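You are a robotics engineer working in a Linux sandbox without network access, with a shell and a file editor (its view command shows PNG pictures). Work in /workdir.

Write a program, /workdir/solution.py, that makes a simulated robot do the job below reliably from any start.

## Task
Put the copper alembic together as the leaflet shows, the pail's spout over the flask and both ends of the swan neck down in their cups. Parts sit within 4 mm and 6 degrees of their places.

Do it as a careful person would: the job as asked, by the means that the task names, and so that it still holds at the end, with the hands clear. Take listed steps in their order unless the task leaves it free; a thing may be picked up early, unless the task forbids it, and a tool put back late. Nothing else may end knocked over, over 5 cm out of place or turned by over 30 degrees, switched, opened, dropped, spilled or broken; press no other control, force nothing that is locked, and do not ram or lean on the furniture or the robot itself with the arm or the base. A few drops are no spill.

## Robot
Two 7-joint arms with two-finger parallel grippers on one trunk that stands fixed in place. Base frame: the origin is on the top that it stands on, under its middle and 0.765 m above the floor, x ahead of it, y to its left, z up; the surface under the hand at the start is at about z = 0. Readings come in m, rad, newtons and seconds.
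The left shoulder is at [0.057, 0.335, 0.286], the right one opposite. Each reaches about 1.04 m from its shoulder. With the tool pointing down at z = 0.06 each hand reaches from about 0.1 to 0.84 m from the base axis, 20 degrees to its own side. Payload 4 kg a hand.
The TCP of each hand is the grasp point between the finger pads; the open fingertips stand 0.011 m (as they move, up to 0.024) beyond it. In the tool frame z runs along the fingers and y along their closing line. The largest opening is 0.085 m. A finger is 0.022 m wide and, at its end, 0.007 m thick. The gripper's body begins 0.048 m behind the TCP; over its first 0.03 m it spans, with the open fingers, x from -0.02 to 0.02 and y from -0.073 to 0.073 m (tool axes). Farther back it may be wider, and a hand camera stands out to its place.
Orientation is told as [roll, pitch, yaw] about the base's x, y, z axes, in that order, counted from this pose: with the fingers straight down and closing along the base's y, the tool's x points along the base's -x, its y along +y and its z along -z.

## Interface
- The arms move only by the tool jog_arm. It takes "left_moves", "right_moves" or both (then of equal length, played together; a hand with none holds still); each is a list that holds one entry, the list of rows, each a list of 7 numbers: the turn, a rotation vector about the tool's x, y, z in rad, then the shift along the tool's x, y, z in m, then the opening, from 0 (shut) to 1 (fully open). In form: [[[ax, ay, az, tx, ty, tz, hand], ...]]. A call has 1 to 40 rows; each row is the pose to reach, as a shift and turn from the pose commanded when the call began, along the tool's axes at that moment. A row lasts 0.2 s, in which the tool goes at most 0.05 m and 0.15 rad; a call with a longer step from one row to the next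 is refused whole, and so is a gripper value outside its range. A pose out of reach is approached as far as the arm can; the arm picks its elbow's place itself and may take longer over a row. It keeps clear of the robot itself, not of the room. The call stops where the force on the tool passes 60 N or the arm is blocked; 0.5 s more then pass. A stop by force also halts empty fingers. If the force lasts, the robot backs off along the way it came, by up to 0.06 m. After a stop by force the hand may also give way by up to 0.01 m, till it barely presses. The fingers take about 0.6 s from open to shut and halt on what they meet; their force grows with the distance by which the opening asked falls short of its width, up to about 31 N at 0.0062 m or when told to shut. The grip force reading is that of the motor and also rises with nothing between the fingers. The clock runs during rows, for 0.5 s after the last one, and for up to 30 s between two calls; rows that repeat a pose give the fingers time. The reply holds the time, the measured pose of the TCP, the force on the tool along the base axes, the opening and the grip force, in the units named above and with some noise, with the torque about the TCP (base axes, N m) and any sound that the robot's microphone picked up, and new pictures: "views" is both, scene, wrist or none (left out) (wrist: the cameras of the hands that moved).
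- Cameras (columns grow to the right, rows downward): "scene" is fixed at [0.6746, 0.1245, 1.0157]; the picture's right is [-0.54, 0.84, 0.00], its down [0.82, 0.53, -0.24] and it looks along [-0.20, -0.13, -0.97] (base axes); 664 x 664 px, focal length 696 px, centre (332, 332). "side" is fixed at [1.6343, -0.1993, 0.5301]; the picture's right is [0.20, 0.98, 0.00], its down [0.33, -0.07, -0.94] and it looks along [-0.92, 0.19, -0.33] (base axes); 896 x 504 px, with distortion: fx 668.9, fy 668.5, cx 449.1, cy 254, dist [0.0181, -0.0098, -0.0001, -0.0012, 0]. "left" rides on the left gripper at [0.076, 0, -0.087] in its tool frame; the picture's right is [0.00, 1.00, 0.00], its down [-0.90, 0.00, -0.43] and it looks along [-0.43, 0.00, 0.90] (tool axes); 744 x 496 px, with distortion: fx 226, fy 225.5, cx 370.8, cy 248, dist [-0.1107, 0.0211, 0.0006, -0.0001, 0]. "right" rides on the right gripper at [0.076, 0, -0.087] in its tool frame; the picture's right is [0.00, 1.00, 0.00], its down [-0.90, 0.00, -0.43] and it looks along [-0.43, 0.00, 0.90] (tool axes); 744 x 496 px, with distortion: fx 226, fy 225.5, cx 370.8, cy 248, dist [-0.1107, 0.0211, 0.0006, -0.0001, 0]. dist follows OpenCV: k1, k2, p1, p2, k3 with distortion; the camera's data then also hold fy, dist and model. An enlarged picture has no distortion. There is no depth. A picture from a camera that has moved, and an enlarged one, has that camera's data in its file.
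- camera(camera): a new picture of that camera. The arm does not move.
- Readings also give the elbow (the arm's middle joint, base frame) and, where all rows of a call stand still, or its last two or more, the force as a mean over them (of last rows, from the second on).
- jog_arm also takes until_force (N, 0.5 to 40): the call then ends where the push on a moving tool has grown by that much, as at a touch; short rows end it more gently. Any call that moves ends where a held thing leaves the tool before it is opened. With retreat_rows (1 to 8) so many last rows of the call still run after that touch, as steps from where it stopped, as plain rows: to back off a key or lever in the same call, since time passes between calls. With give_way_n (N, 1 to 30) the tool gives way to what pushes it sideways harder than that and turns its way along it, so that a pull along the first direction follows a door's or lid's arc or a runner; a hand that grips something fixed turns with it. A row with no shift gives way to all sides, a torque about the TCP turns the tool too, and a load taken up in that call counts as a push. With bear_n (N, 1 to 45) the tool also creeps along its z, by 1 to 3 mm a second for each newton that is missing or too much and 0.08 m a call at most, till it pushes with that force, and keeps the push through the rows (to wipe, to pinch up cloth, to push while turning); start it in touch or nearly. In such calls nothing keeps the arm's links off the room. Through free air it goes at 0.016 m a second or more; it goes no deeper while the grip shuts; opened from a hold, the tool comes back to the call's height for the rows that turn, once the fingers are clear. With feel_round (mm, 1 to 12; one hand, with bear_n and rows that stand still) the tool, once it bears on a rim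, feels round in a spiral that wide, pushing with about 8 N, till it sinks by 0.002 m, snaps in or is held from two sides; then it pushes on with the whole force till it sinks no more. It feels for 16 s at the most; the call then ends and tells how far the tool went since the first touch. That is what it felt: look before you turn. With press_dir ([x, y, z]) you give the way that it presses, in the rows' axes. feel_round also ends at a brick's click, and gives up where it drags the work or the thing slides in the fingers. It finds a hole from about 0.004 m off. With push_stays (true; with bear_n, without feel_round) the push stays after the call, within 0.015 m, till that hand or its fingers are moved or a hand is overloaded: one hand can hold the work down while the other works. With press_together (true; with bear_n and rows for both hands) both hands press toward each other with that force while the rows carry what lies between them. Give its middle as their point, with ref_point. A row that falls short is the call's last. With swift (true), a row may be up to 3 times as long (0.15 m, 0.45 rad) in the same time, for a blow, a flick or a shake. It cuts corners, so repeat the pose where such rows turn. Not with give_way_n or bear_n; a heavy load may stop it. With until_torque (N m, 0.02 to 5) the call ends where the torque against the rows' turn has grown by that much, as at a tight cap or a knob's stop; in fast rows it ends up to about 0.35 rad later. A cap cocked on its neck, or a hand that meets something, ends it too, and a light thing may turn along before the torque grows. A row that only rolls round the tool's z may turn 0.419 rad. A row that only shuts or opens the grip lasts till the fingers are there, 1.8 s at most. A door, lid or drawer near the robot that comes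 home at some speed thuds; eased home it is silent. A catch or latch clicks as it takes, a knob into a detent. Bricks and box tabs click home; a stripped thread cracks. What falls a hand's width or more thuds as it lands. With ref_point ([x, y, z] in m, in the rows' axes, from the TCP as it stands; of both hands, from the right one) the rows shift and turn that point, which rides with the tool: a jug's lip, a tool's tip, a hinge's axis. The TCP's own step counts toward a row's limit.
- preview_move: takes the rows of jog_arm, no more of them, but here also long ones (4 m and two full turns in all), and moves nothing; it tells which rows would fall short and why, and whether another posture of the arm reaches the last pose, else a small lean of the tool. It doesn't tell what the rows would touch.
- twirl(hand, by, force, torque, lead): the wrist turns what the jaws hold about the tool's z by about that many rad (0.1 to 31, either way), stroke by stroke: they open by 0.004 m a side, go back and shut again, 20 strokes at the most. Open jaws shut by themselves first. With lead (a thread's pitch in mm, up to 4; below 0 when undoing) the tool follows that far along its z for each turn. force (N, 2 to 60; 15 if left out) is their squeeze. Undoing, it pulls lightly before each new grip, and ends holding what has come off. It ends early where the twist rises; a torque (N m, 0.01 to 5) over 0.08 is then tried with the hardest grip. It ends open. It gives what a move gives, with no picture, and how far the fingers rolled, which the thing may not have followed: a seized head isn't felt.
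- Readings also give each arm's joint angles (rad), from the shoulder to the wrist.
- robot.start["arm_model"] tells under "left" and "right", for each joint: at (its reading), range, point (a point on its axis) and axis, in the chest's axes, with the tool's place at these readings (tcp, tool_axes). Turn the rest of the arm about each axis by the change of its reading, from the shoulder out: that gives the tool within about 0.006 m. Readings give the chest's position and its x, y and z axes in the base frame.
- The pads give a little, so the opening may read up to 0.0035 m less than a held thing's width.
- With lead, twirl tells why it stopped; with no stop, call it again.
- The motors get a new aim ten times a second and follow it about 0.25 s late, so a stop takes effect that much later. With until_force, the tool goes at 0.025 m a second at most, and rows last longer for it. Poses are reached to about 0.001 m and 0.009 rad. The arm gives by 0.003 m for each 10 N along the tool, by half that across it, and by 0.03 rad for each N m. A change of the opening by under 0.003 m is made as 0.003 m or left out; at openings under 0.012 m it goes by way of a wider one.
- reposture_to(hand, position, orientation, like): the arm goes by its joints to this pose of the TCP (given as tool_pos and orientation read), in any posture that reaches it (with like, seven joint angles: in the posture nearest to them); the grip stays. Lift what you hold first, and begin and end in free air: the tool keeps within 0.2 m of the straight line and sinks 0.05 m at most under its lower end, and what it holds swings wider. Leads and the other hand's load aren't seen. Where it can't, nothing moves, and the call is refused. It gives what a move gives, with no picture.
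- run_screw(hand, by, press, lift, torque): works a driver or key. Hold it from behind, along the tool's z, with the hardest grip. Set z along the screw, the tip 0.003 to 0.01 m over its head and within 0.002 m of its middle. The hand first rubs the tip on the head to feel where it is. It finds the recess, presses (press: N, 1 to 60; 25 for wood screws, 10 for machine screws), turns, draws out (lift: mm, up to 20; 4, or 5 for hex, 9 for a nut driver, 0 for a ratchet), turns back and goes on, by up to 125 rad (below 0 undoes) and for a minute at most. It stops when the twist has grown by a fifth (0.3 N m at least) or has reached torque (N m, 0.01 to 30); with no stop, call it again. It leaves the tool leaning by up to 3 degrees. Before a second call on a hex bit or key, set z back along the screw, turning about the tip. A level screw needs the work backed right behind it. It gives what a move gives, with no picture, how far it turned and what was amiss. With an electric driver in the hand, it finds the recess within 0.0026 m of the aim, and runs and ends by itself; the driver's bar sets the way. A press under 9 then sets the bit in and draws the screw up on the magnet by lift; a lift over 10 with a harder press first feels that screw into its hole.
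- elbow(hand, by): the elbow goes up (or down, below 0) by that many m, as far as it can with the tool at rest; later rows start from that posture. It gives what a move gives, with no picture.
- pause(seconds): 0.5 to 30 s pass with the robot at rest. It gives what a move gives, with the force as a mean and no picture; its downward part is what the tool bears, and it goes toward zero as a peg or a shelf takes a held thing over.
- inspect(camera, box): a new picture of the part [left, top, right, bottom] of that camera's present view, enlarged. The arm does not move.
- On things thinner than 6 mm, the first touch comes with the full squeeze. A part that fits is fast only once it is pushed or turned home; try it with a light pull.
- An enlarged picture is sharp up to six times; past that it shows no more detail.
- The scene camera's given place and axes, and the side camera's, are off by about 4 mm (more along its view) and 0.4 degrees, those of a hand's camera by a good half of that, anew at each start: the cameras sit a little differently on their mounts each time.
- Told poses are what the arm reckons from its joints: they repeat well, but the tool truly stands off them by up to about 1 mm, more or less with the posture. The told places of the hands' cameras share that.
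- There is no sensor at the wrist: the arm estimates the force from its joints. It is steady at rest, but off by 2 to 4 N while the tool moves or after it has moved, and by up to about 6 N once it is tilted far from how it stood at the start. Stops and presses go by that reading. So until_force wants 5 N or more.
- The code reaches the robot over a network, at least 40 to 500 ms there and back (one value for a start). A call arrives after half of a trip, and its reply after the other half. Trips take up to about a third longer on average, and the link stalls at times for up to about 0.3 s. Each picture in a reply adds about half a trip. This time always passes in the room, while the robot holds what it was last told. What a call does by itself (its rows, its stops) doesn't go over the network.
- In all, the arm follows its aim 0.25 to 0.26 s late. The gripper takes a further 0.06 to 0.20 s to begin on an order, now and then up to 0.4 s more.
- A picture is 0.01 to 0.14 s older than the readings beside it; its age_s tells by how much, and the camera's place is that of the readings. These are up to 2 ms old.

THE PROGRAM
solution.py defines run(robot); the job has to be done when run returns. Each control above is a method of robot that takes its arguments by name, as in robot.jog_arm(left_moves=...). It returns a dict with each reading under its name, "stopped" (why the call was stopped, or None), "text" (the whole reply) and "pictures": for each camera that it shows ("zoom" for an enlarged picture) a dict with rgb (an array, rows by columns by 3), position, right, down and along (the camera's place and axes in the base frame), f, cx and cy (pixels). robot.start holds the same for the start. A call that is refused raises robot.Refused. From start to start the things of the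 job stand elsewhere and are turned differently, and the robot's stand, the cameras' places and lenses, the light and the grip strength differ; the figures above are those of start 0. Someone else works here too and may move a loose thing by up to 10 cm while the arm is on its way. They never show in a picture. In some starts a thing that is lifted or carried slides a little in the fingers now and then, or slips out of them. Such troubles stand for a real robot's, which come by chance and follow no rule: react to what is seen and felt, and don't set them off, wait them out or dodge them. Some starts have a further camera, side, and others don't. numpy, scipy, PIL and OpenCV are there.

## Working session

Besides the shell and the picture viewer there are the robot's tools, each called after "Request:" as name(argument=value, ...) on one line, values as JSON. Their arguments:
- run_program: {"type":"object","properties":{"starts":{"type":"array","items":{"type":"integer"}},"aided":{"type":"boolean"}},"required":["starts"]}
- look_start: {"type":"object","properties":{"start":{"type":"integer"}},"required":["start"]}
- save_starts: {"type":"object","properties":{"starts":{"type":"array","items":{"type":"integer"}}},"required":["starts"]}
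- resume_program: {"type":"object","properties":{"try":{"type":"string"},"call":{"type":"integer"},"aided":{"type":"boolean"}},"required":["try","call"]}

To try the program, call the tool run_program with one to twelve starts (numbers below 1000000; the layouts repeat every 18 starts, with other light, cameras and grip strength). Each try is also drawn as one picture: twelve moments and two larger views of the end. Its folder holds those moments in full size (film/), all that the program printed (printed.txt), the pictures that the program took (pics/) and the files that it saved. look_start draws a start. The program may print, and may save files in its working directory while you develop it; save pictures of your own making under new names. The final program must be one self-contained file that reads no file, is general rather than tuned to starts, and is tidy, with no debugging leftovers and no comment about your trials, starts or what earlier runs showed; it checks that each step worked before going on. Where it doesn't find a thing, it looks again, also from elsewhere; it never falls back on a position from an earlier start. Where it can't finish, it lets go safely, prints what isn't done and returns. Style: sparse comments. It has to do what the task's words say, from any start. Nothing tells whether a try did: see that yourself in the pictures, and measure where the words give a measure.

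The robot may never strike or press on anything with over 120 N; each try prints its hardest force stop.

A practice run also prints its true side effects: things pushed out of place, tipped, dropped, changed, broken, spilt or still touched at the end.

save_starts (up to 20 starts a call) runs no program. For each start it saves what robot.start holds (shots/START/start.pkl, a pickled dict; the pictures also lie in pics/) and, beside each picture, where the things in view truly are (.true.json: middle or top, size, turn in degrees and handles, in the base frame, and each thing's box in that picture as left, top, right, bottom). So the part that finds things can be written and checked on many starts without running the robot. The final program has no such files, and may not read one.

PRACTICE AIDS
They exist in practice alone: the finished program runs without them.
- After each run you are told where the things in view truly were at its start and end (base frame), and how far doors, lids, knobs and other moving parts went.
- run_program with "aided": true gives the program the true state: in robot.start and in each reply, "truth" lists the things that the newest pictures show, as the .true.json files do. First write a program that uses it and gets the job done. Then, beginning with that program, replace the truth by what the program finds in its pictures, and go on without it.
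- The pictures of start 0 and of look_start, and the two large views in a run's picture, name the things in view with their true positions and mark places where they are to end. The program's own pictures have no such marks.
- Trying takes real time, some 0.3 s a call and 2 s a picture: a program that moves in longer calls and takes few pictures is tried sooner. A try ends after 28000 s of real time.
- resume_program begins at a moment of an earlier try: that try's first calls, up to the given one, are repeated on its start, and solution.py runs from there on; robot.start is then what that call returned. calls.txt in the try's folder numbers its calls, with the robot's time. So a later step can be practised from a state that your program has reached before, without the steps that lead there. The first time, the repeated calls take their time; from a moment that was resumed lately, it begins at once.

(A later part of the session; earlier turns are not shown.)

```bash
cd /workdir; cat src/30_fit.py src/40_arm.py
```

```text
# ---------------------------------------------------------------- measuring in pictures

class View:
    """A picture with its camera, and the things that may stand in its way."""

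    def __init__(self, picture, camera=None, screens=()):
        axes = np.stack([picture["right"], picture["down"], picture["along"]], 1)
        self.camera = camera or Pose(picture["position"], Rotation.from_matrix(axes).as_matrix())
        self.focal = np.array([picture["f"], picture.get("fy", picture["f"])])
        self.centre = np.array([picture["cx"], picture["cy"]]) - 0.5
        self.dist = picture.get("dist", np.zeros(5))
        self.rgb = picture["rgb"]
        self.size = np.array(self.rgb.shape[1::-1])
        self.screens = list(screens)
        self.softened = {}

    def project(self, points):
        local = self.camera.into(points)
        flat = local[..., :2] / np.maximum(local[..., 2:], 1e-3)
        square = np.minimum(np.sum(flat ** 2, -1, keepdims=True), 9)
        return flat * (1 + self.dist[0] * square + self.dist[1] * square ** 2) * self.focal + self.centre

    def shows(self, pixels, margin=2):
        return np.all((pixels > margin) & (pixels < self.size - 1 - margin), -1)

    def scale(self, point):
        """Pixels to the metre around a point."""
        return self.focal[0] / max(self.camera.into(point)[2], 0.02)

    def axes(self, point):
        """Two directions across the line of sight to a point, and that line, as columns."""
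        return np.linalg.svd([point - self.camera.p])[2][::-1].T

    def sample(self, pixels, blur=0.7):
        blur = max(0.7, round(blur * 2) / 2)
        if blur not in self.softened:
            self.softened[blur] = cv2.GaussianBlur(np.sqrt(self.rgb.astype(np.float32) + 20) * 22, (0, 0), blur)
        return cv2.remap(self.softened[blur], pixels.astype(np.float32), None, cv2.INTER_LINEAR,
                         borderMode=cv2.BORDER_REPLICATE)


def outline(view, pieces, pose, spacing, whole=None):
    """The visible edge points of a thing, in its own frame, and their normals in the picture."""
    eye = pose.into(view.camera.p)
    points, tangents = (np.vstack(x) for x in zip(*(piece.edges(eye, spacing) for piece in pieces)))
    total = len(points)
    keep = view.shows(view.project(pose.out(points)), 4)
    keep[keep] = ~hidden(pose.out(points[keep]), view.camera.p, [(whole or pieces, pose)])
    total -= np.sum(view.shows(view.project(pose.out(points)), 4) & ~keep)
    keep[keep] = ~hidden(pose.out(points[keep]), view.camera.p, view.screens)
    points, tangents = points[keep], tangents[keep]
    along = view.project(pose.out(points + tangents * 0.1 * MM)) - view.project(pose.out(points))
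    return points, unit(along[:, ::-1] * [1, -1]), len(points) / max(total, 1)


def slopes(view, pixels, normals, reach, blur):
    """How sharply the colour changes along each normal, at whole pixels within the reach."""
    steps = np.arange(-reach - 1, reach + 2)
    colours = view.sample(pixels[:, None] + steps[:, None] * normals[:, None], blur)
    return np.linalg.norm(colours[:, 2:] - colours[:, :-2], axis=2) / 2


def agreement(view, pixels, normals, blur):
    """From 1 where an edge runs along the outline to -1 where one crosses it."""
    across, along = (np.linalg.norm(view.sample(pixels + way, blur) - view.sample(pixels - way, blur), axis=2)
                     for way in (normals, normals[:, ::-1] * [1, -1]))
    return (across - along) / (across + along + 16 / blur)


@dataclass
class Fit:
    pose: Pose
    match: float = 0.0   # share of the visible outline that lies on an edge
    seen: float = 0.0    # share of the outline that is in view
    agreement: float = 0.0

    @property
    def evidence(self):
        return self.match + self.agreement


def slide(view, pieces, pose, reach, axes=None):
    """Tries the thing at shifts within the reach, level unless axes are given; gives the best."""
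    points, normals, _ = outline(view, pieces, pose, 2 * MM)
    if len(points) < 12:
        return pose
    points = pose.out(points)
    axes = np.eye(3)[:2] if axes is None else np.array(axes)
    scale = view.scale(points.mean(0))
    step = max(reach / 14, 0.7 / scale, 0.3 * MM)
    line = np.arange(-np.ceil(reach / step), np.ceil(reach / step) + 1) * step
    shifts = np.stack(np.meshgrid(*[line] * len(axes)), -1).reshape(-1, len(axes))
    shifts = shifts[np.linalg.norm(shifts, axis=1) <= reach + step / 2] @ axes
    score = agreement(view, view.project(points + shifts[:, None]), normals, max(0.7, 0.5 * step * scale))
    return pose.moved(shifts[np.argmax(score.mean(1))])


def swivel(views, marks, pieces, pose, angles):
    """Turns a standing thing by that one of the angles at which its marks lie best on the edges."""
    def merit(pose):
        total = 0.0
        for view in views:
            points, normals, _ = outline(view, marks, pose, 2 * MM, pieces)
            if len(points):
                blur = max(0.7, 0.8 * MM * view.scale(pose.p))
                total += np.sum(agreement(view, view.project(pose.out(points))[None], normals, blur) - 0.1)
        return total

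    return max((pose.spun(angle) for angle in angles), key=merit)


def refine(views, pieces, pose, freedom, windows=(1.5, 1.0, 0.6, 0.45), pivot=(0, 0, 0), axes=np.eye(3)):
    """Pulls the outline onto the edges. Freedom: how far it may shift (m) and turn (rad), by axis."""
    origin, freedom = pose, np.maximum(freedom, 1e-6)
    offset = np.zeros(6)

    def placed(offset):
        R = turn(axes @ offset[3:]) @ origin.R
        return Pose(origin.out(pivot) + axes @ offset[:3] - R @ pivot, R)

    for window in windows:
        rows, misses, weights, hits, seen, runs = [], [], [], [], [], []
        for view in views:
            scale = view.scale(pose.out(pivot))
            points, normals, share = outline(view, pieces, pose, max(MM, 3 / scale))
            seen.append(share)
            if len(points) < 12:
                continue
            pixels = view.project(pose.out(points))
            reach = int(max(2.0, window * MM * scale)) + 1
            slope = slopes(view, pixels, normals, reach, max(0.7, 0.12 * MM * scale))
            steps = np.arange(1 - reach, reach)
            peaks = (slope[:, 1:-1] >= slope[:, :-2]) & (slope[:, 1:-1] > slope[:, 2:])
            merit = peaks * np.sqrt(slope[:, 1:-1]) * np.exp(-(steps / reach) ** 2)
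            best = merit.argmax(1)
            a, b, c = (slope[np.arange(len(best)), best + k] for k in range(3))
            miss = steps[best] + np.clip(0.5 * (a - c) / np.minimum(a - 2 * b + c, -1e-6), -0.5, 0.5)
            strength = (merit.max(1) > 0) * b ** 2 / (b ** 2 + 16)
            rates = [np.sum((view.project(placed(offset + d).out(points)) - pixels) * normals, 1) / 1e-5
                     for d in np.eye(6) * 1e-5]
            tolerance = max(0.8, 0.3 * MM * scale)
            rows.append(np.stack(rates, 1) / tolerance)
            misses.append(miss / tolerance)
            weights.append(strength)
            hits.append((strength > 0.25) & (np.abs(miss) < tolerance))
            runs.append(agreement(view, pixels[None], normals, max(0.7, 0.2 * MM * scale))[0])
        if not rows:
            return Fit(pose)
        rows, misses, weights = np.vstack(rows), np.concatenate(misses), np.concatenate(weights)
        change = np.zeros(6)
        for softness in (3 * window, 2 * window, 1.5 * window, 1.5 * window):
            weight = 0.2 * weights / (1 + ((misses - rows @ change) / softness) ** 2) ** 2
            change = np.linalg.solve((rows.T * weight) @ rows + np.diag(freedom ** -2),
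                                     (rows.T * weight) @ misses - offset / freedom ** 2)
        offset = offset + change
        pose = placed(offset)
    return Fit(pose, float(np.concatenate(hits).mean()), max(seen), float(np.concatenate(runs).mean()))


# ---------------------------------------------------------------- the arms

OPEN = 0.085
TOLD_ZERO = np.diag([-1.0, 1.0, -1.0])
FINGERS_DOWN = np.diag([1.0, -1.0, -1.0])
UPPER_ARM, FOREARM, WRIST = 0.4208, 0.3143, 0.3097


class Trouble(Exception):
    """A step did not work out."""


class NoWay(Trouble):
    """An arm cannot get there, and has not moved."""


def attitude(heading, tilt=0.0):
    """Fingers down and the camera toward the heading; the tilt swings the fingertips that way."""
    return turn(heading * UP) @ turn([0, -tilt, 0]) @ FINGERS_DOWN


def fingertip(width):
    """How far the fingertips stand beyond the TCP at this opening."""
    return np.sqrt(0.0575 ** 2 - (width / 2 - 0.0057) ** 2) - 0.0328


def fingers(width):
    def link(side, start, end, broad, thick):
        (y, z), (dy, dz) = np.add(start, end) / 2, np.subtract(end, start)
        return Block((0, side * y, z), (broad, thick, np.hypot(dy, dz) / 2), (-side * np.arctan2(dy, dz), 0, 0))

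    half, tip = width / 2 / MM, fingertip(width) / MM
    return [Block((0, 0, -87), (19, 37, 25))] + [link(side, *shape) for side in (1, -1) for shape in (
        ((half + 3.4, tip - 38), (half + 3.4, tip), 11, 3.4),
        ((half + 10, tip - 40), (half + 9, tip - 8), 7.5, 3),
        ((half + 2, tip - 45), (half + 26, tip - 51), 13.5, 6),
        ((13, -77), (half + 8, tip - 46), 19.5, 6),
        ((58 + 0.12 * half, -68 - 0.53 * half), (half + 25, tip - 46), 13.5, 6.5))]


HAND_BODY = np.vstack([piece.skin(14 * MM) for piece in (
    Turned([(0, -200), (45, -200), (40, -150), (38, -100), (0, -100)]), Block((70, 0, -114), (33, 15, 21)),
    Block((-47, 0, -117), (13, 16, 22)), Block((55, 0, -185), (25, 45, 15)))])


def hand_points(width):
    pieces = fingers(width)
    return np.vstack([HAND_BODY] + [piece.skin(7 * MM if piece.half[1] < 4 * MM else 14 * MM) for piece in pieces])


def pad_edges(width):
    """The edges of the finger pads that the hand's own camera sees."""
    lines = np.array([[(11, 1.75, -36), (11, 1.75, -8)], [(11, 6.8, -36), (11, 6.8, -8)],
                      [(-11, 0.2, -36), (-11, 0.2, -8)], [(11, 2.3, -37.9), (11, 6.4, -37.9)],
                      [(-4, 0.25, 0), (4, 0.25, 0)], [(9, 1.7, -0.6), (9, 5.8, -0.6)]])
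    lines = lines + np.array([0, width / 2, fingertip(width)]) / MM
    return [Tube(line * [1, side, 1], 0) for line in lines for side in (1, -1)]


class Arm:
    def __init__(self, robot, side):
        self.robot, self.side = robot, side
        self.sign = 1 if side == "left" else -1
        self.shoulder = np.array([0.06, 0.33 * self.sign, 0.286])
        self.rest = Pose((0.27, 0.3 * self.sign, 0.38),
                         turn(-0.35 * self.sign * bearing(0.6 * self.sign)) @ attitude(0.6 * self.sign))
        self.partner = np.linspace(self.rest.out(-WRIST * UP), self.rest.p, 7) * [1, -1, 1]
        self.opening = OPEN
        self.read(robot.start)
        self.aim = self.pose
        self.whole = robot.start["pictures"][side]
        self.lens = self.pose.inv() @ View(self.whole).camera

    def read(self, reply):
        def told(name):
            return np.array(reply[f"{self.side}_{name}"])

        self.pose = Pose(told("tool_pos"), Rotation.from_euler("xyz", told("orientation")).as_matrix() @ TOLD_ZERO)
        self.width, self.force = float(told("gripper_width")), told("wrist_force")
        self.joints = told("joint angles")

    def posture(self, pose):
        """The joint angles with the elbow up and the middle line of the links; None if out of easy reach
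        or too near the other arm at its rest."""
        wrist = pose.p - WRIST * pose.R[:, 2]
        x, y, z = wrist - self.shoulder
        span, out, azimuth = np.linalg.norm([x, y, z]), np.hypot(x, y), np.arctan2(y, x)
        if not (0.27 < span < 0.728 and out > 0.12 and x > -0.1 and wrist[2] < 0.77):
            return None
        bend = np.arccos((span ** 2 - UPPER_ARM ** 2 - FOREARM ** 2) / (2 * UPPER_ARM * FOREARM))
        droop = np.arctan2(out, z) - np.arctan2(FOREARM * np.sin(bend), UPPER_ARM + FOREARM * np.cos(bend))
        along = bearing(azimuth) * np.sin(droop + bend) + UP * np.cos(droop + bend)
        across = bearing(azimuth + np.pi / 2)
        m = np.array([np.cross(across, along), across, along]) @ pose.R
        joints = np.array([-azimuth, droop, 0, bend, np.arctan2(m[1, 2], m[0, 2]), np.arccos(m[2, 2]),
                           np.arctan2(-m[2, 1], m[2, 0])]) * [self.sign, 1, 1, 1, self.sign, 1, self.sign]
        if not (0.25 < joints[5] < 1.95 and abs(joints[4]) < 2.0 and abs(joints[6]) < 2.7):
            return None
        line = np.vstack([np.linspace(wrist - FOREARM * along, wrist, 9), np.linspace(wrist, pose.p, 10)[1:]])
        return (joints, line[:12]) if np.linalg.norm(line[:, None] - self.partner, axis=2).min() > 0.21 else None

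    def line(self, start, goal, shares):
        """Poses between two others; the hand turns the way round that its wrist allows."""
        ends = []
        for pose in (start, goal):
            swing = unit(np.cross(-UP, pose.R[:, 2])) * np.arccos(np.clip(-pose.R[2, 2], -1, 1))
            outward = np.arctan2(*(pose.p - self.shoulder)[1::-1])
            heading = outward + wrap(Pose(R=turn(-swing) @ pose.R).yaw - outward)
            ends.append(np.r_[pose.p, turn(-heading * UP) @ swing, heading])
        return [Pose(x[:3], turn(x[6] * UP) @ turn(x[3:6]) @ FINGERS_DOWN)
                for x in ends[0] + np.outer(shares, ends[1] - ends[0])]

    def jog(self, poses, **stops):
        """Goes through the poses, one to a row. Tells whether it got to the end."""
        for first in range(0, len(poses), 40):
            chunk = poses[first:first + 40]
            rows = [[float(x) for x in (*turn_of(step.R), *step.p, self.opening / OPEN)]
                    for step in (self.aim.inv() @ pose for pose in chunk)]
            reply = self.robot.jog_arm(**{f"{self.side}_moves": [rows]}, views="none", **stops)
            self.read(reply)
            self.aim = chunk[-1]
            if reply["stopped"] or "out of reach" in reply["text"] or max(apart(self.pose, self.aim) / [5 * MM, 0.05]) > 1:
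                self.aim = self.pose
                return False
        return True

    def paced(self, poses, step):
        """Rows along a chain of poses, easing in and out."""
        times = np.cumsum([0] + [max(apart(a, b) / [step, 0.12]) + 1e-6 for a, b in zip(poses, poses[1:])])
        share = np.linspace(0, 1, int(1.5 * times[-1]) + 3)[1:]
        places = np.interp((3 - 2 * share) * share ** 2 * times[-1], times, np.arange(len(poses))) - 1e-9
        return [poses[int(at)].toward(poses[int(at) + 1], at % 1) for at in places]

    def go(self, *goals, step=0.03, **stops):
        """Straight to each goal in turn."""
        legs = zip((self.aim, *goals), goals)
        return self.jog([row for a, b in legs for row in self.paced(self.line(a, b, np.linspace(0, 1, 9)), step)], **stops)

    def follow(self, legs, step):
        legs = [leg for leg in legs if max(apart(leg[0], leg[-1])) > 0.3 * MM]
        if not self.jog([row for leg in legs for row in self.paced(leg, step)]):
            raise Trouble(f"the {self.side} arm was stopped on its way")
        self.straighten()

    def grip(self, opening):
        self.opening = min(opening, OPEN)
        self.jog([self.aim] * 3)

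    def withdraw(self, shift):
        """Eases the fingers off what they hold, draws back and opens."""
        if self.opening == 0:
            self.grip(self.width + 7 * MM)
        self.go(self.aim.moved(shift))
        self.grip(OPEN)

    def straighten(self):
        """Brings the elbow back up, where the plans expect it."""
        posture = self.posture(self.aim)
        if posture is None or np.abs(posture[0] - self.joints).max() < 0.35:
            return
        try:
            self.read(self.robot.reposture_to(
                hand=self.side, position=self.aim.p.tolist(), like=posture[0].tolist(),
                orientation=Rotation.from_matrix(self.aim.R @ TOLD_ZERO).as_euler("xyz").tolist()))
            self.aim = self.pose
        except self.robot.Refused:
            pass

    def unwind(self):
        """From any start to the rest pose: up, in toward the shoulder, and the camera to the outside."""
        start = self.pose
        high = np.r_[start.p[:2], max(start.p[2], self.rest.p[2] - 0.02)]
        for goal in (high, self.rest.p):
            self.jog(self.paced([self.aim, Pose(goal, self.aim.R)], 0.03))
        twist = -self.sign * self.joints[6]
        self.jog([self.aim @ Pose(R=turn(twist * share * UP)) for share in np.linspace(0, 1, 16)[1:]])
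        self.go(self.rest)
        self.straighten()

    def overview(self):
        picture = self.robot.camera(camera=self.side)["pictures"][self.side]
        return View(picture, self.pose @ self.lens, [(fingers(self.width), self.pose)])

    def view(self, points, screens=()):
        """An enlarged picture from the hand's camera that takes in the points."""
        camera = self.pose @ self.lens
        whole = View(self.whole, camera)
        pixels = np.clip(whole.project(points), 0, whole.size)
        middle = (pixels.min(0) + pixels.max(0)) / 2
        half = np.maximum(np.ptp(pixels, axis=0) / 2 + 8, whole.size / 12)
        box = np.clip([middle - half, middle + half], 0, whole.size).astype(int).ravel().tolist()
        picture = self.robot.inspect(camera=self.side, box=box)["pictures"]["zoom"]
        return View(picture, camera, [(fingers(self.width), self.pose), *screens])

    def calibrate(self):
        """Finds how the camera really sits on the hand, from where it sees the finger pads."""
        edges = pad_edges(self.width)
        view = self.view(self.pose.out(np.vstack([edge.core for edge in edges]) * [2, 1.2, 1]))
        view.screens, view.camera = [], self.lens
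        pose = slide(view, edges, slide(view, edges, Pose(), 15 * MM, np.eye(3)), 3 * MM, np.eye(3))
        fit = refine([view], edges, pose, [3 * MM] * 3 + [0.004] * 3, (0.8, 0.6, 0.4))
        if fit.evidence > 1:
            self.lens = fit.pose.inv() @ self.lens
        return fit
```

```bash
cd /workdir; cat src/50_room.py src/60_find.py src/70_table.py
```

```text
# ---------------------------------------------------------------- room to move

class Room:
    """What stands on the table, as heights within growing distances of each spot."""
    CORNER, CELL, CELLS = np.array([-0.1, -0.8]), 2 * MM, np.array([620, 800])
    RINGS = np.array([0, 2, 4, 6, 10, 14, 20, 28, 38, 50, 66, 90]) * MM
    LINK = 0.05
    BUNCH = [0.17, 0.26, 0.45, 0.52], [0.09, 0.16, 0.15, 0.0]

    def __init__(self, things, flowers):
        self.flowers = flowers
        layer = np.zeros(self.CELLS, np.float32)
        for name, pose in things.items():
            points = pose.out(skin(name, 1.8 * MM))
            np.maximum.at(layer, self.cells(points), points[:, 2])
        layers = []
        for growth in np.rint(np.diff(self.RINGS) / self.CELL).astype(int):
            layer = cv2.dilate(layer, cv2.getStructuringElement(cv2.MORPH_ELLIPSE, (2 * growth + 1,) * 2))
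            layers.append(layer)
        self.heights = np.dstack(layers)

    def cells(self, points):
        return tuple(np.clip((points[:, :2] - self.CORNER) / self.CELL, 0, self.CELLS - 1).astype(int).T)

    def clearance(self, points):
        over = np.maximum(points[:, 2:] - self.heights[self.cells(points)], 0)
        return np.hypot(self.RINGS[:-1] + MM, over).min(1)

    def taken(self, points):
        """The share of a thing's ground that others stand on."""
        return np.mean(self.heights[(*self.cells(points), 0)] > points[:, 2].min() + 7 * MM)

    def off_flowers(self, points):
        if self.flowers is None:
            return np.ones(len(points))
        aside = np.linalg.norm(points[:, :2] - self.flowers, axis=1) - np.interp(points[:, 2], *self.BUNCH)
        return np.maximum(aside, points[:, 2] - self.BUNCH[0][-1])

    def strain(self, arm, pose, body):
        """How hard a pose is on the arm and how little room it leaves around the points that ride on the tool."""
        posture = arm.posture(pose)
        if posture is None:
            return np.inf
        points, (joints, links) = pose.out(body), posture
        wanted = 4 * MM + 0.1 * np.linalg.norm(body, axis=1)
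        room = np.r_[np.minimum(self.clearance(points) / wanted, self.off_flowers(points) / 0.03),
                     (np.minimum(self.clearance(links), self.off_flowers(links)) - self.LINK) / 0.03]
        if room.min() < 0.2:
            return np.inf
        lack = np.maximum(1 - room, 0) ** 2
        return 4 * lack.max() + 0.3 * lack.sum() + 0.04 * joints[6] ** 2 + 0.03 / joints[3] ** 2

    def lift(self, points, margin):
        """How far the points have to rise to keep the margin."""
        layer = np.searchsorted(self.RINGS[1:], margin - 1e-6)
        return max(0.0, (self.heights[(*self.cells(points), layer)] + margin - points[:, 2]).max())

    def way(self, arm, goal, body):
        """Legs of poses to the goal: straight up, across like a string drawn over all that is there, and down."""
        length, angle = apart(arm.aim, goal)
        shares = np.linspace(0, 1, int(max(length / 0.012, angle / 0.06)) + 3)
        aside = unit(np.cross(UP, goal.p - arm.aim.p)) * np.sin(np.pi * shares)[:, None]
        line = arm.line(arm.aim, goal, shares)
        for margin, gap in ((0.02, 0.02), (0.01, 0.0)):
            for bow in (0, 0.05, -0.05, 0.1, -0.1, 0.17, -0.17, 0.25, -0.25):
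                poses = [pose.moved(bow * shift) for pose, shift in zip(line, aside)]
                lifts = taut([max(self.lift(pose.out(body), margin),
                                  self.lift(pose.out(np.outer([-0.24, -0.28, -WRIST], UP)), margin + 0.046))
                              for pose in poses])
                poses = [pose.moved(lift * UP) for pose, lift in zip(poses, lifts)]
                if all(self.passes(arm, pose, body, gap) for pose in poses[1:]):
                    return [arm.aim, poses[0]], poses, [poses[-1], goal]
        raise NoWay(f"the {arm.side} arm has no clear way")

    def passes(self, arm, pose, body, gap):
        posture = arm.posture(pose)
        return (posture is not None and self.off_flowers(pose.out(body)).min() > gap
                and min(self.off_flowers(posture[1]).min(), self.clearance(posture[1]).min()) > self.LINK + gap / 2)


def taut(heights):
    """The line of a string drawn over evenly spaced heights."""
    held = [0]
    while held[-1] < len(heights) - 1:
        ahead = np.array(heights[held[-1] + 1:]) - heights[held[-1]]
        held.append(held[-1] + 1 + int(np.argmax(ahead / np.arange(1, len(ahead) + 1))))
    return np.interp(np.arange(len(heights)), held, np.array(heights)[held])


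# ---------------------------------------------------------------- searching the table

class Relief:
    """The edges in several pictures, laid into level planes. They agree at the height of the rim that made them."""

    def __init__(self, views, low, high, cell):
        self.views, self.cell = views, cell
        self.grid = np.dstack(np.meshgrid(*(np.arange(a, b, cell) for a, b in zip(low, high)), [0.0], indexing="ij"))
        self.layers = {}

    def layer(self, level):
        """The direction of the edges, as complex numbers of twice their angle."""
        if level not in self.layers:
            total, count = np.zeros((*self.grid.shape[:2], 2), np.float32), 0.7
            for view in self.views:
                spots = self.grid + 2 * level * self.cell * UP
                coarse = view.shows(view.project(spots[::8, ::8]), -30)
                if not coarse.any():
                    continue
                part = tuple(slice(max(8 * at.min() - 8, 0), 8 * at.max() + 8) for at in np.nonzero(coarse))
                pixels = view.project(spots[part])
                colours = view.sample(pixels, 0.4 * self.cell * view.scale(view.camera.out(0.42 * UP)))
                dx, dy = (cv2.Scharr(colours, -1, *order, scale=1 / 32) for order in ((0, 1), (1, 0)))
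                xx, yy, xy = (np.einsum("ijk,ijk->ij", a, b) for a, b in ((dx, dx), (dy, dy), (dx, dy)))
                shown = np.zeros(total.shape[:2], np.float32)
                shown[part] = view.shows(pixels)
                total[part] += np.dstack([yy - xx, -2 * xy]) * (shown[part] / (xx + yy + 120))[..., None]
                count = count + shown
            self.layers[level] = (total / np.atleast_3d(count)).astype(np.float32)
        return self.layers[level]

    def candidates(self, pieces, stances, count):
        """The likeliest places of a thing, each in the best of the stances, with their scores."""
        size = np.array(self.grid.shape[:2])
        best, choice = np.full(size, -1.0, np.float32), np.zeros(size, int)
        edges = rims(pieces, stances[0].R)
        for index, stance in enumerate(stances):
            points, tangents = edges @ stances[0].R @ stance.R.T
            cells = np.rint((points + stance.p) / self.cell / [1, 1, 2]).astype(int)
            score = np.zeros(size, np.float32)
            for (*shift, level), way in zip(cells, tangents @ [1, 1j, 0]):
                here = tuple(slice(max(-s, 0), n - max(s, 0)) for s, n in zip(shift, size))
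                there = tuple(slice(max(s, 0), n + min(s, 0)) for s, n in zip(shift, size))
                score[here] += cv2.transform(self.layer(level)[there], np.array([[(way ** 2).real, (way ** 2).imag]]))
            score /= len(points)
            choice[score > best] = index
            best = np.maximum(best, score)
        peaks = np.argwhere(best == ndimage.maximum_filter(best, 13))
        peaks = peaks[np.argsort(-best[tuple(peaks.T)])[:count]]
        return [(float(best[i, j]), stances[choice[i, j]].moved(self.grid[i, j])) for i, j in peaks]


def rims(pieces, R, count=120):
    """Level edges of a thing that show from above and around it, with their tangents."""
    found = []
    for angle in np.radians([45, 135, 225, 315]):
        eye = (0.18 * bearing(angle) + 0.42 * UP) @ R
        points, tangents = (np.vstack(x) for x in zip(*(piece.edges(eye, 3 * MM) for piece in pieces)))
        keep = np.abs(tangents @ R[2]) < 0.7
        keep[keep] = ~hidden(points[keep], eye, [(pieces, Pose())])
        found.append(np.stack([points, tangents])[:, keep] @ R.T)
    found = np.hstack(found)
    return found[:, np.random.default_rng(0).permutation(found.shape[1])[:count]]


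def find_flowers(views):
    """Where the leaves in the pictures agree, or None."""
    grid = np.dstack(np.meshgrid(np.arange(0.2, 1.1, 0.01), np.arange(-0.8, 0.8, 0.01), [0.0], indexing="ij"))
    score = np.ones((6, *grid.shape[:2]))
    for view in views:
        red, green, blue = cv2.split(cv2.GaussianBlur(view.rgb.astype(np.float32), (0, 0), 1))
        leaves = cv2.GaussianBlur(np.float32((green > 1.06 * red + 2) & (green > 0.95 * blue)), (0, 0), 4)
        score *= [cv2.remap(leaves, np.float32(view.project(grid + z * UP)), None, cv2.INTER_LINEAR)
                  for z in np.linspace(0.2, 0.3, 6)]
    score = ndimage.gaussian_filter(score.mean(0), 3)
    weight = np.maximum(score - score.max() / 2, 0)
    return np.tensordot(weight, grid, 2)[:2] / weight.sum() if score.max() > 0.03 else None


def likeness(views, name, pose):
    """From 0 to 1, how well the colour at a place suits the thing."""
    points = skin(name, 5 * MM)
    points = pose.out(points[np.random.default_rng(0).permutation(len(points))[:150]])
    colours = np.vstack([view.rgb[tuple(pixels[view.shows(pixels)].astype(int).T[::-1])]
                         for view, pixels in ((view, view.project(points)) for view in views)])
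    red, green, blue = np.median(np.log(colours + 20.0), 0)
    return np.exp(-np.sum((np.subtract((red - green, blue - green, green), TINTS[name]) / [0.3, 0.25, 0.8]) ** 2))


class Lead:
    """A place where a thing may stand."""

    def __init__(self, name, pose, score, views):
        self.name, self.pose, self.score = name, pose, score
        self.points = pose.out(skin(name, 8 * MM))
        self.views = [view for view in views if view.shows(view.project(self.points[::5])).mean() > 0.5]
        self.tint = likeness(self.views, name, pose) if self.views else 0.0

    @cached_property
    def merit(self):
        """Fits the thing in each picture by itself, and weighs the evidence."""
        pieces, start = body_of(self.name), self.pose
        size = max(1.0, np.ptp(self.points, axis=0).max() / 0.1)
        freedom = [2 * MM * size] * 2 + [0, 0, 0, 0.05 * (size > 1)]
        fits = [refine([view], pieces, slide(view, pieces, start, 6 * MM * size), freedom, (2 * size, size, 1))
                for view in self.views]
        weights = np.array([fit.seen for fit in fits]) + 1e-6
        evidence = np.array([fit.evidence for fit in fits])
        mean = np.average([np.r_[fit.pose.p, turn_of(fit.pose.R @ start.R.T)] for fit in fits], 0,
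                          weights * np.maximum(evidence, 0.01) ** 4)
        self.pose = Pose(mean[:3], turn(mean[3:]) @ start.R)
        return (self.score + np.average(evidence, 0, weights)) * self.tint ** 0.25


# ---------------------------------------------------------------- what is on the table, and how to handle it

FURNITURE = "stand", "tray", "second_tray", "leaflet"
TILTS = np.radians([0, 10, 20, 30, 40, 50, -10, -20, -30])
HEADINGS = np.radians(range(0, 360, 15))


@dataclass
class Plan:
    name: str
    arm: Arm
    held: Pose     # the part in the tool's frame
    away: Pose     # where the tool is clear of the part, in that frame
    stance: Pose   # how the part is turned at its new place
    spot: Pose = None   # that place, unless it is the seat

    @property
    def load(self):
        return self.held.out(skin(self.name, 6 * MM))

    @property
    def pinch(self):
        """The point of the part between the pads."""
        return self.held.into((fingertip(PARTS[self.name].width * MM) - 7 * MM) * UP)

    def tool(self, pose, above=0.0):
        """Where the TCP is with the part at that pose, or so high over it."""
        return (pose @ self.held.inv()).moved(above * UP)


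def grasp(part, heading, tilt):
    """The pose of the TCP, in the part's frame, at which the pads take it at its grip."""
    tips = max(part.grip - 7, part.floor + 7 * abs(np.sin(tilt)) + 4 * (1 - np.cos(tilt)))
    R = attitude(heading, tilt)
    return Pose(np.array([part.aside, 0, tips + 6 * np.cos(tilt)]) * MM - R[:, 2] * (fingertip(part.width * MM) - 6 * MM), R)


def grasps(name, pose):
    """Poses of the TCP for taking a part as it stands or lies, each with the shift that leads away from it."""
    part = PARTS[name]
    if pose.lean < FALLEN:
        rise = max(height_of(name) - (part.grip - 40) * MM, 0.06) * pose.R[:, 2]
        return [(pose @ grasp(part, heading, tilt), rise)
                for heading in ((0, np.pi) if name == "neck" else HEADINGS - pose.yaw) for tilt in TILTS]
    upper, bottom = np.arctan2(*pose.R[2, 1::-1]), pose.out(skin(name, 3 * MM))[:, 2].min()
    tools = [pose @ grasp(NECK_BY_LEG if name == "neck" else part, heading, side * tilt)
             for heading, side in ((upper + np.pi, 1), (upper, -1)) for tilt in np.radians(range(35, 95, 5))]
    tips = [(x, 0, fingertip(part.width * MM)) for x in (0.011, -0.011)]
    return [(tool.moved(max(bottom + 1.5 * MM - tool.out(tips)[:, 2].min(), 0) * UP), -0.065 * tool.R[:, 2]) for tool in tools]


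def leaning(R, lean):
    """The attitude after a turn about a level axis that leaves this lean."""
    return turn(unit(np.cross(UP, R[:, 2])) * (lean - Pose(R=R).lean)) @ R


class Table:
    """The poses of the things by name, and how far the parts have got."""

    def __init__(self, things=(), flowers=None):
        self.things, self.flowers = dict(things), flowers
        self.placed, self.seated = set(), set()   # let go on their seats; seen to sit right
        self.unsure = {}                          # placed, but seen neither there nor elsewhere since

    def room(self, *without):
        return Room({name: pose for name, pose in (self.unsure | self.things).items() if name not in without}, self.flowers)

    def screens(self, *without):
        return [(SHAPES[name], pose) for name, pose in self.things.items() if name not in without]

    def trays(self):
        return [pose for name, pose in self.things.items() if SHAPES[name] is TRAY]

    def floor(self, point):
        if np.all(np.abs(self.things["stand"].into(point)[:2]) < [0.13, 0.06]):
            return 18 * MM
        return 8 * MM * any(np.all(np.abs(tray.into(point)[:2]) < [0.12, 0.15]) for tray in self.trays())

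    def distance(self, name, other):
        return np.linalg.norm((self.things[name].p - self.things[other].p)[:2])

    def covered(self, name):
        later = list(PARTS)[list(PARTS).index(name) + 1:]
        over = [self.things[other].out(skin(other, 8 * MM)) for other in later if other in self.placed]
        return any(np.linalg.norm((points - self.things[name].p)[:, :2], axis=1).min() < 0.012 for points in over)

    def seat(self, name):
        """Where the part belongs, given where the things under it were last seen."""
        part = PARTS[name]
        seat = Pose(self.things[part.base].p).spun(self.things["stand"].yaw) @ Pose(np.array(part.seat) * MM)
        if name == "neck":
            first, second = self.things["helmet"].p, self.things["coil"].p
            seat = Pose([*(first + second)[:2] / 2, seat.p[2]]).spun(np.arctan2(*(second - first)[1::-1]))
        return seat

    def leads(self, name, relief):
        if name in FURNITURE or name == "neck":
            stances = [Pose(12 * MM * UP * (name == "neck")).spun(angle) for angle in np.radians(range(0, 360, 2))]
        else:
            stances = [Pose(), Pose(8 * MM * UP)]
        leads = []
        for score, pose in relief.candidates(body_of(name), stances, 50):
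            if len(stances) == 2:
                pose.p[2] = self.floor(pose.p)
            leads.append(Lead(name, pose, score, relief.views))
        return sorted((lead for lead in leads if lead.views), key=lambda lead: -lead.score * lead.tint ** 0.5)

    def search(self, names, relief, bar):
        """Places the things one by one, the surest first, as long as their merit passes the bar."""
        leads = {name: self.leads(name, relief) for name in names}
        while leads:
            room = self.room("rack")
            for view in relief.views:
                view.screens[1:] = self.screens()
            free = ([lead for lead in row if room.taken(lead.points) < 0.15][:3] for row in leads.values())
            best = max(sum(free, []), key=lambda lead: lead.merit, default=None)
            if best is None or best.merit < bar:
                return
            self.things[best.name] = best.pose
            self.unsure.pop(best.name, None)
            del leads[best.name]

    def plan(self, arms, name, stances, spot=None):
        """The arm, grip and stance that leave most room, both where the part is and where it goes, or None."""
        part, pose, room = PARTS[name], self.things[name], self.room(name)
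        taking, leaving = (hand_points(min(part.width * MM + play, OPEN)) for play in (12 * MM, 7 * MM))
        place, depth = (spot, 0) if spot else (self.seat(name), part.depth * MM)

        def cost(arm, tool, body, away, rise):
            if tool.R[2, 2] > -0.2 or not (arm.posture(tool @ away) and arm.posture(tool.moved(rise * UP))):
                return np.inf
            tilt = np.arcsin(tool.R[2, 0])
            return room.strain(arm, tool, body) + 0.5 * tilt ** 2 - 0.15 * min(tilt, 0)

        picks = [(cost(arm, tool, taking, Pose(away @ tool.R), 0.07) - 0.5 * arm.sign * pose.p[1], arm, tool, away)
                 for tool, away in grasps(name, pose) for arm in arms]
        best, least = None, np.inf
        for first, arm, tool, away in sorted(picks, key=lambda pick: pick[0]):
            for stance in stances if first < least else ():
                plan = Plan(name, arm, tool.inv() @ pose, Pose(away @ tool.R), stance, spot)
                there = plan.tool(place @ stance)
                total = first + 0.05 * apart(tool, there)[1]
                if total < least:
                    total += cost(arm, there, leaving, plan.away, depth + 0.06)
                if total < least:
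                    best, least = plan, total
        return best

    def free_spots(self, name):
        """Level places in and between the trays where the part can stand, the roomiest first."""
        room, points = self.room(name), skin(name, 8 * MM)
        corners = np.vstack([tray.out([(x, y, 0) for x in (-0.08, 0.08) for y in (-0.11, 0.11)]) for tray in self.trays()])
        hull = cv2.convexHull(np.float32(corners[:, :2]))
        others = np.array([pose.p for other, pose in self.things.items() if other in PARTS and other != name])
        spots = []
        for x in np.arange(corners[:, 0].min(), corners[:, 0].max(), 0.02):
            for y in np.arange(corners[:, 1].min(), corners[:, 1].max(), 0.02):
                spot = np.array([x, y, min(self.floor([x, y, 0]), 8 * MM)])
                if cv2.pointPolygonTest(hull, (x, y), False) > 0 and room.lift(points + spot, 0.02) < 0.021:
                    spots.append(spot)
        spots.sort(key=lambda spot: -np.linalg.norm((others - spot)[:, :2], axis=1).min())
        kept = []
        for spot in spots:
            if all(np.linalg.norm(spot - other.p) > 0.05 for other in kept):
                kept.append(Pose(spot))
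        return kept[:8]

    def shifts(self, arms, name):
        """Plans that stand the part on a free spot. A fallen one may be let go leaning a little, to rock upright."""
        pose = self.things[name]
        for lean in (0, np.arcsin(18 * MM / height_of(name)))[:1 + (pose.lean > FALLEN)]:
            for spot in self.free_spots(name):
                yield self.plan(arms, name, stances(name, leaning(pose.R, lean), HEADINGS), spot)

    def turns(self, arms, name):
        """Plans that lay a fallen part down elsewhere, turned another way."""
        room, points = self.room(name), skin(name, 8 * MM)
        for spot in self.free_spots(name):
            for stance in stances(name, self.things[name].R, HEADINGS[::3]):
                if room.lift((spot @ stance).out(points), 0.01) < 0.012:
                    yield self.plan(arms, name, [stance], spot)

    def advance(self, arms, name):
        """The plan that seats a part, or first stands it up; None if there is no room for that."""
        if name != "neck" and self.things[name].lean > FALLEN:
            return next(filter(None, self.shifts(arms, name)), None)
        return self.plan(arms, name, [Pose().spun(angle) for angle in np.linspace(0, 2 * np.pi, PARTS[name].ways, False)])

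    def detour(self, arms, name):
        """A move of a neighbour, or of the part itself, after which the part can advance."""
        loose = [other for other in PARTS if other in self.things and other not in (*self.placed, name, "neck")]
        options = [self.shifts(arms, other) for other in sorted(loose, key=lambda other: self.distance(name, other))[:3]]
        if self.things[name].lean > FALLEN:
            options.insert(0, self.turns(arms, name))
        elif name != "neck":
            options.append(self.shifts(arms, name))
        for plans in options:
            for plan in filter(None, plans):
                if Table({**self.things, plan.name: plan.spot @ plan.stance}, self.flowers).advance(arms, name):
                    return plan
        raise Trouble(f"there is no room to handle the {name}")
```

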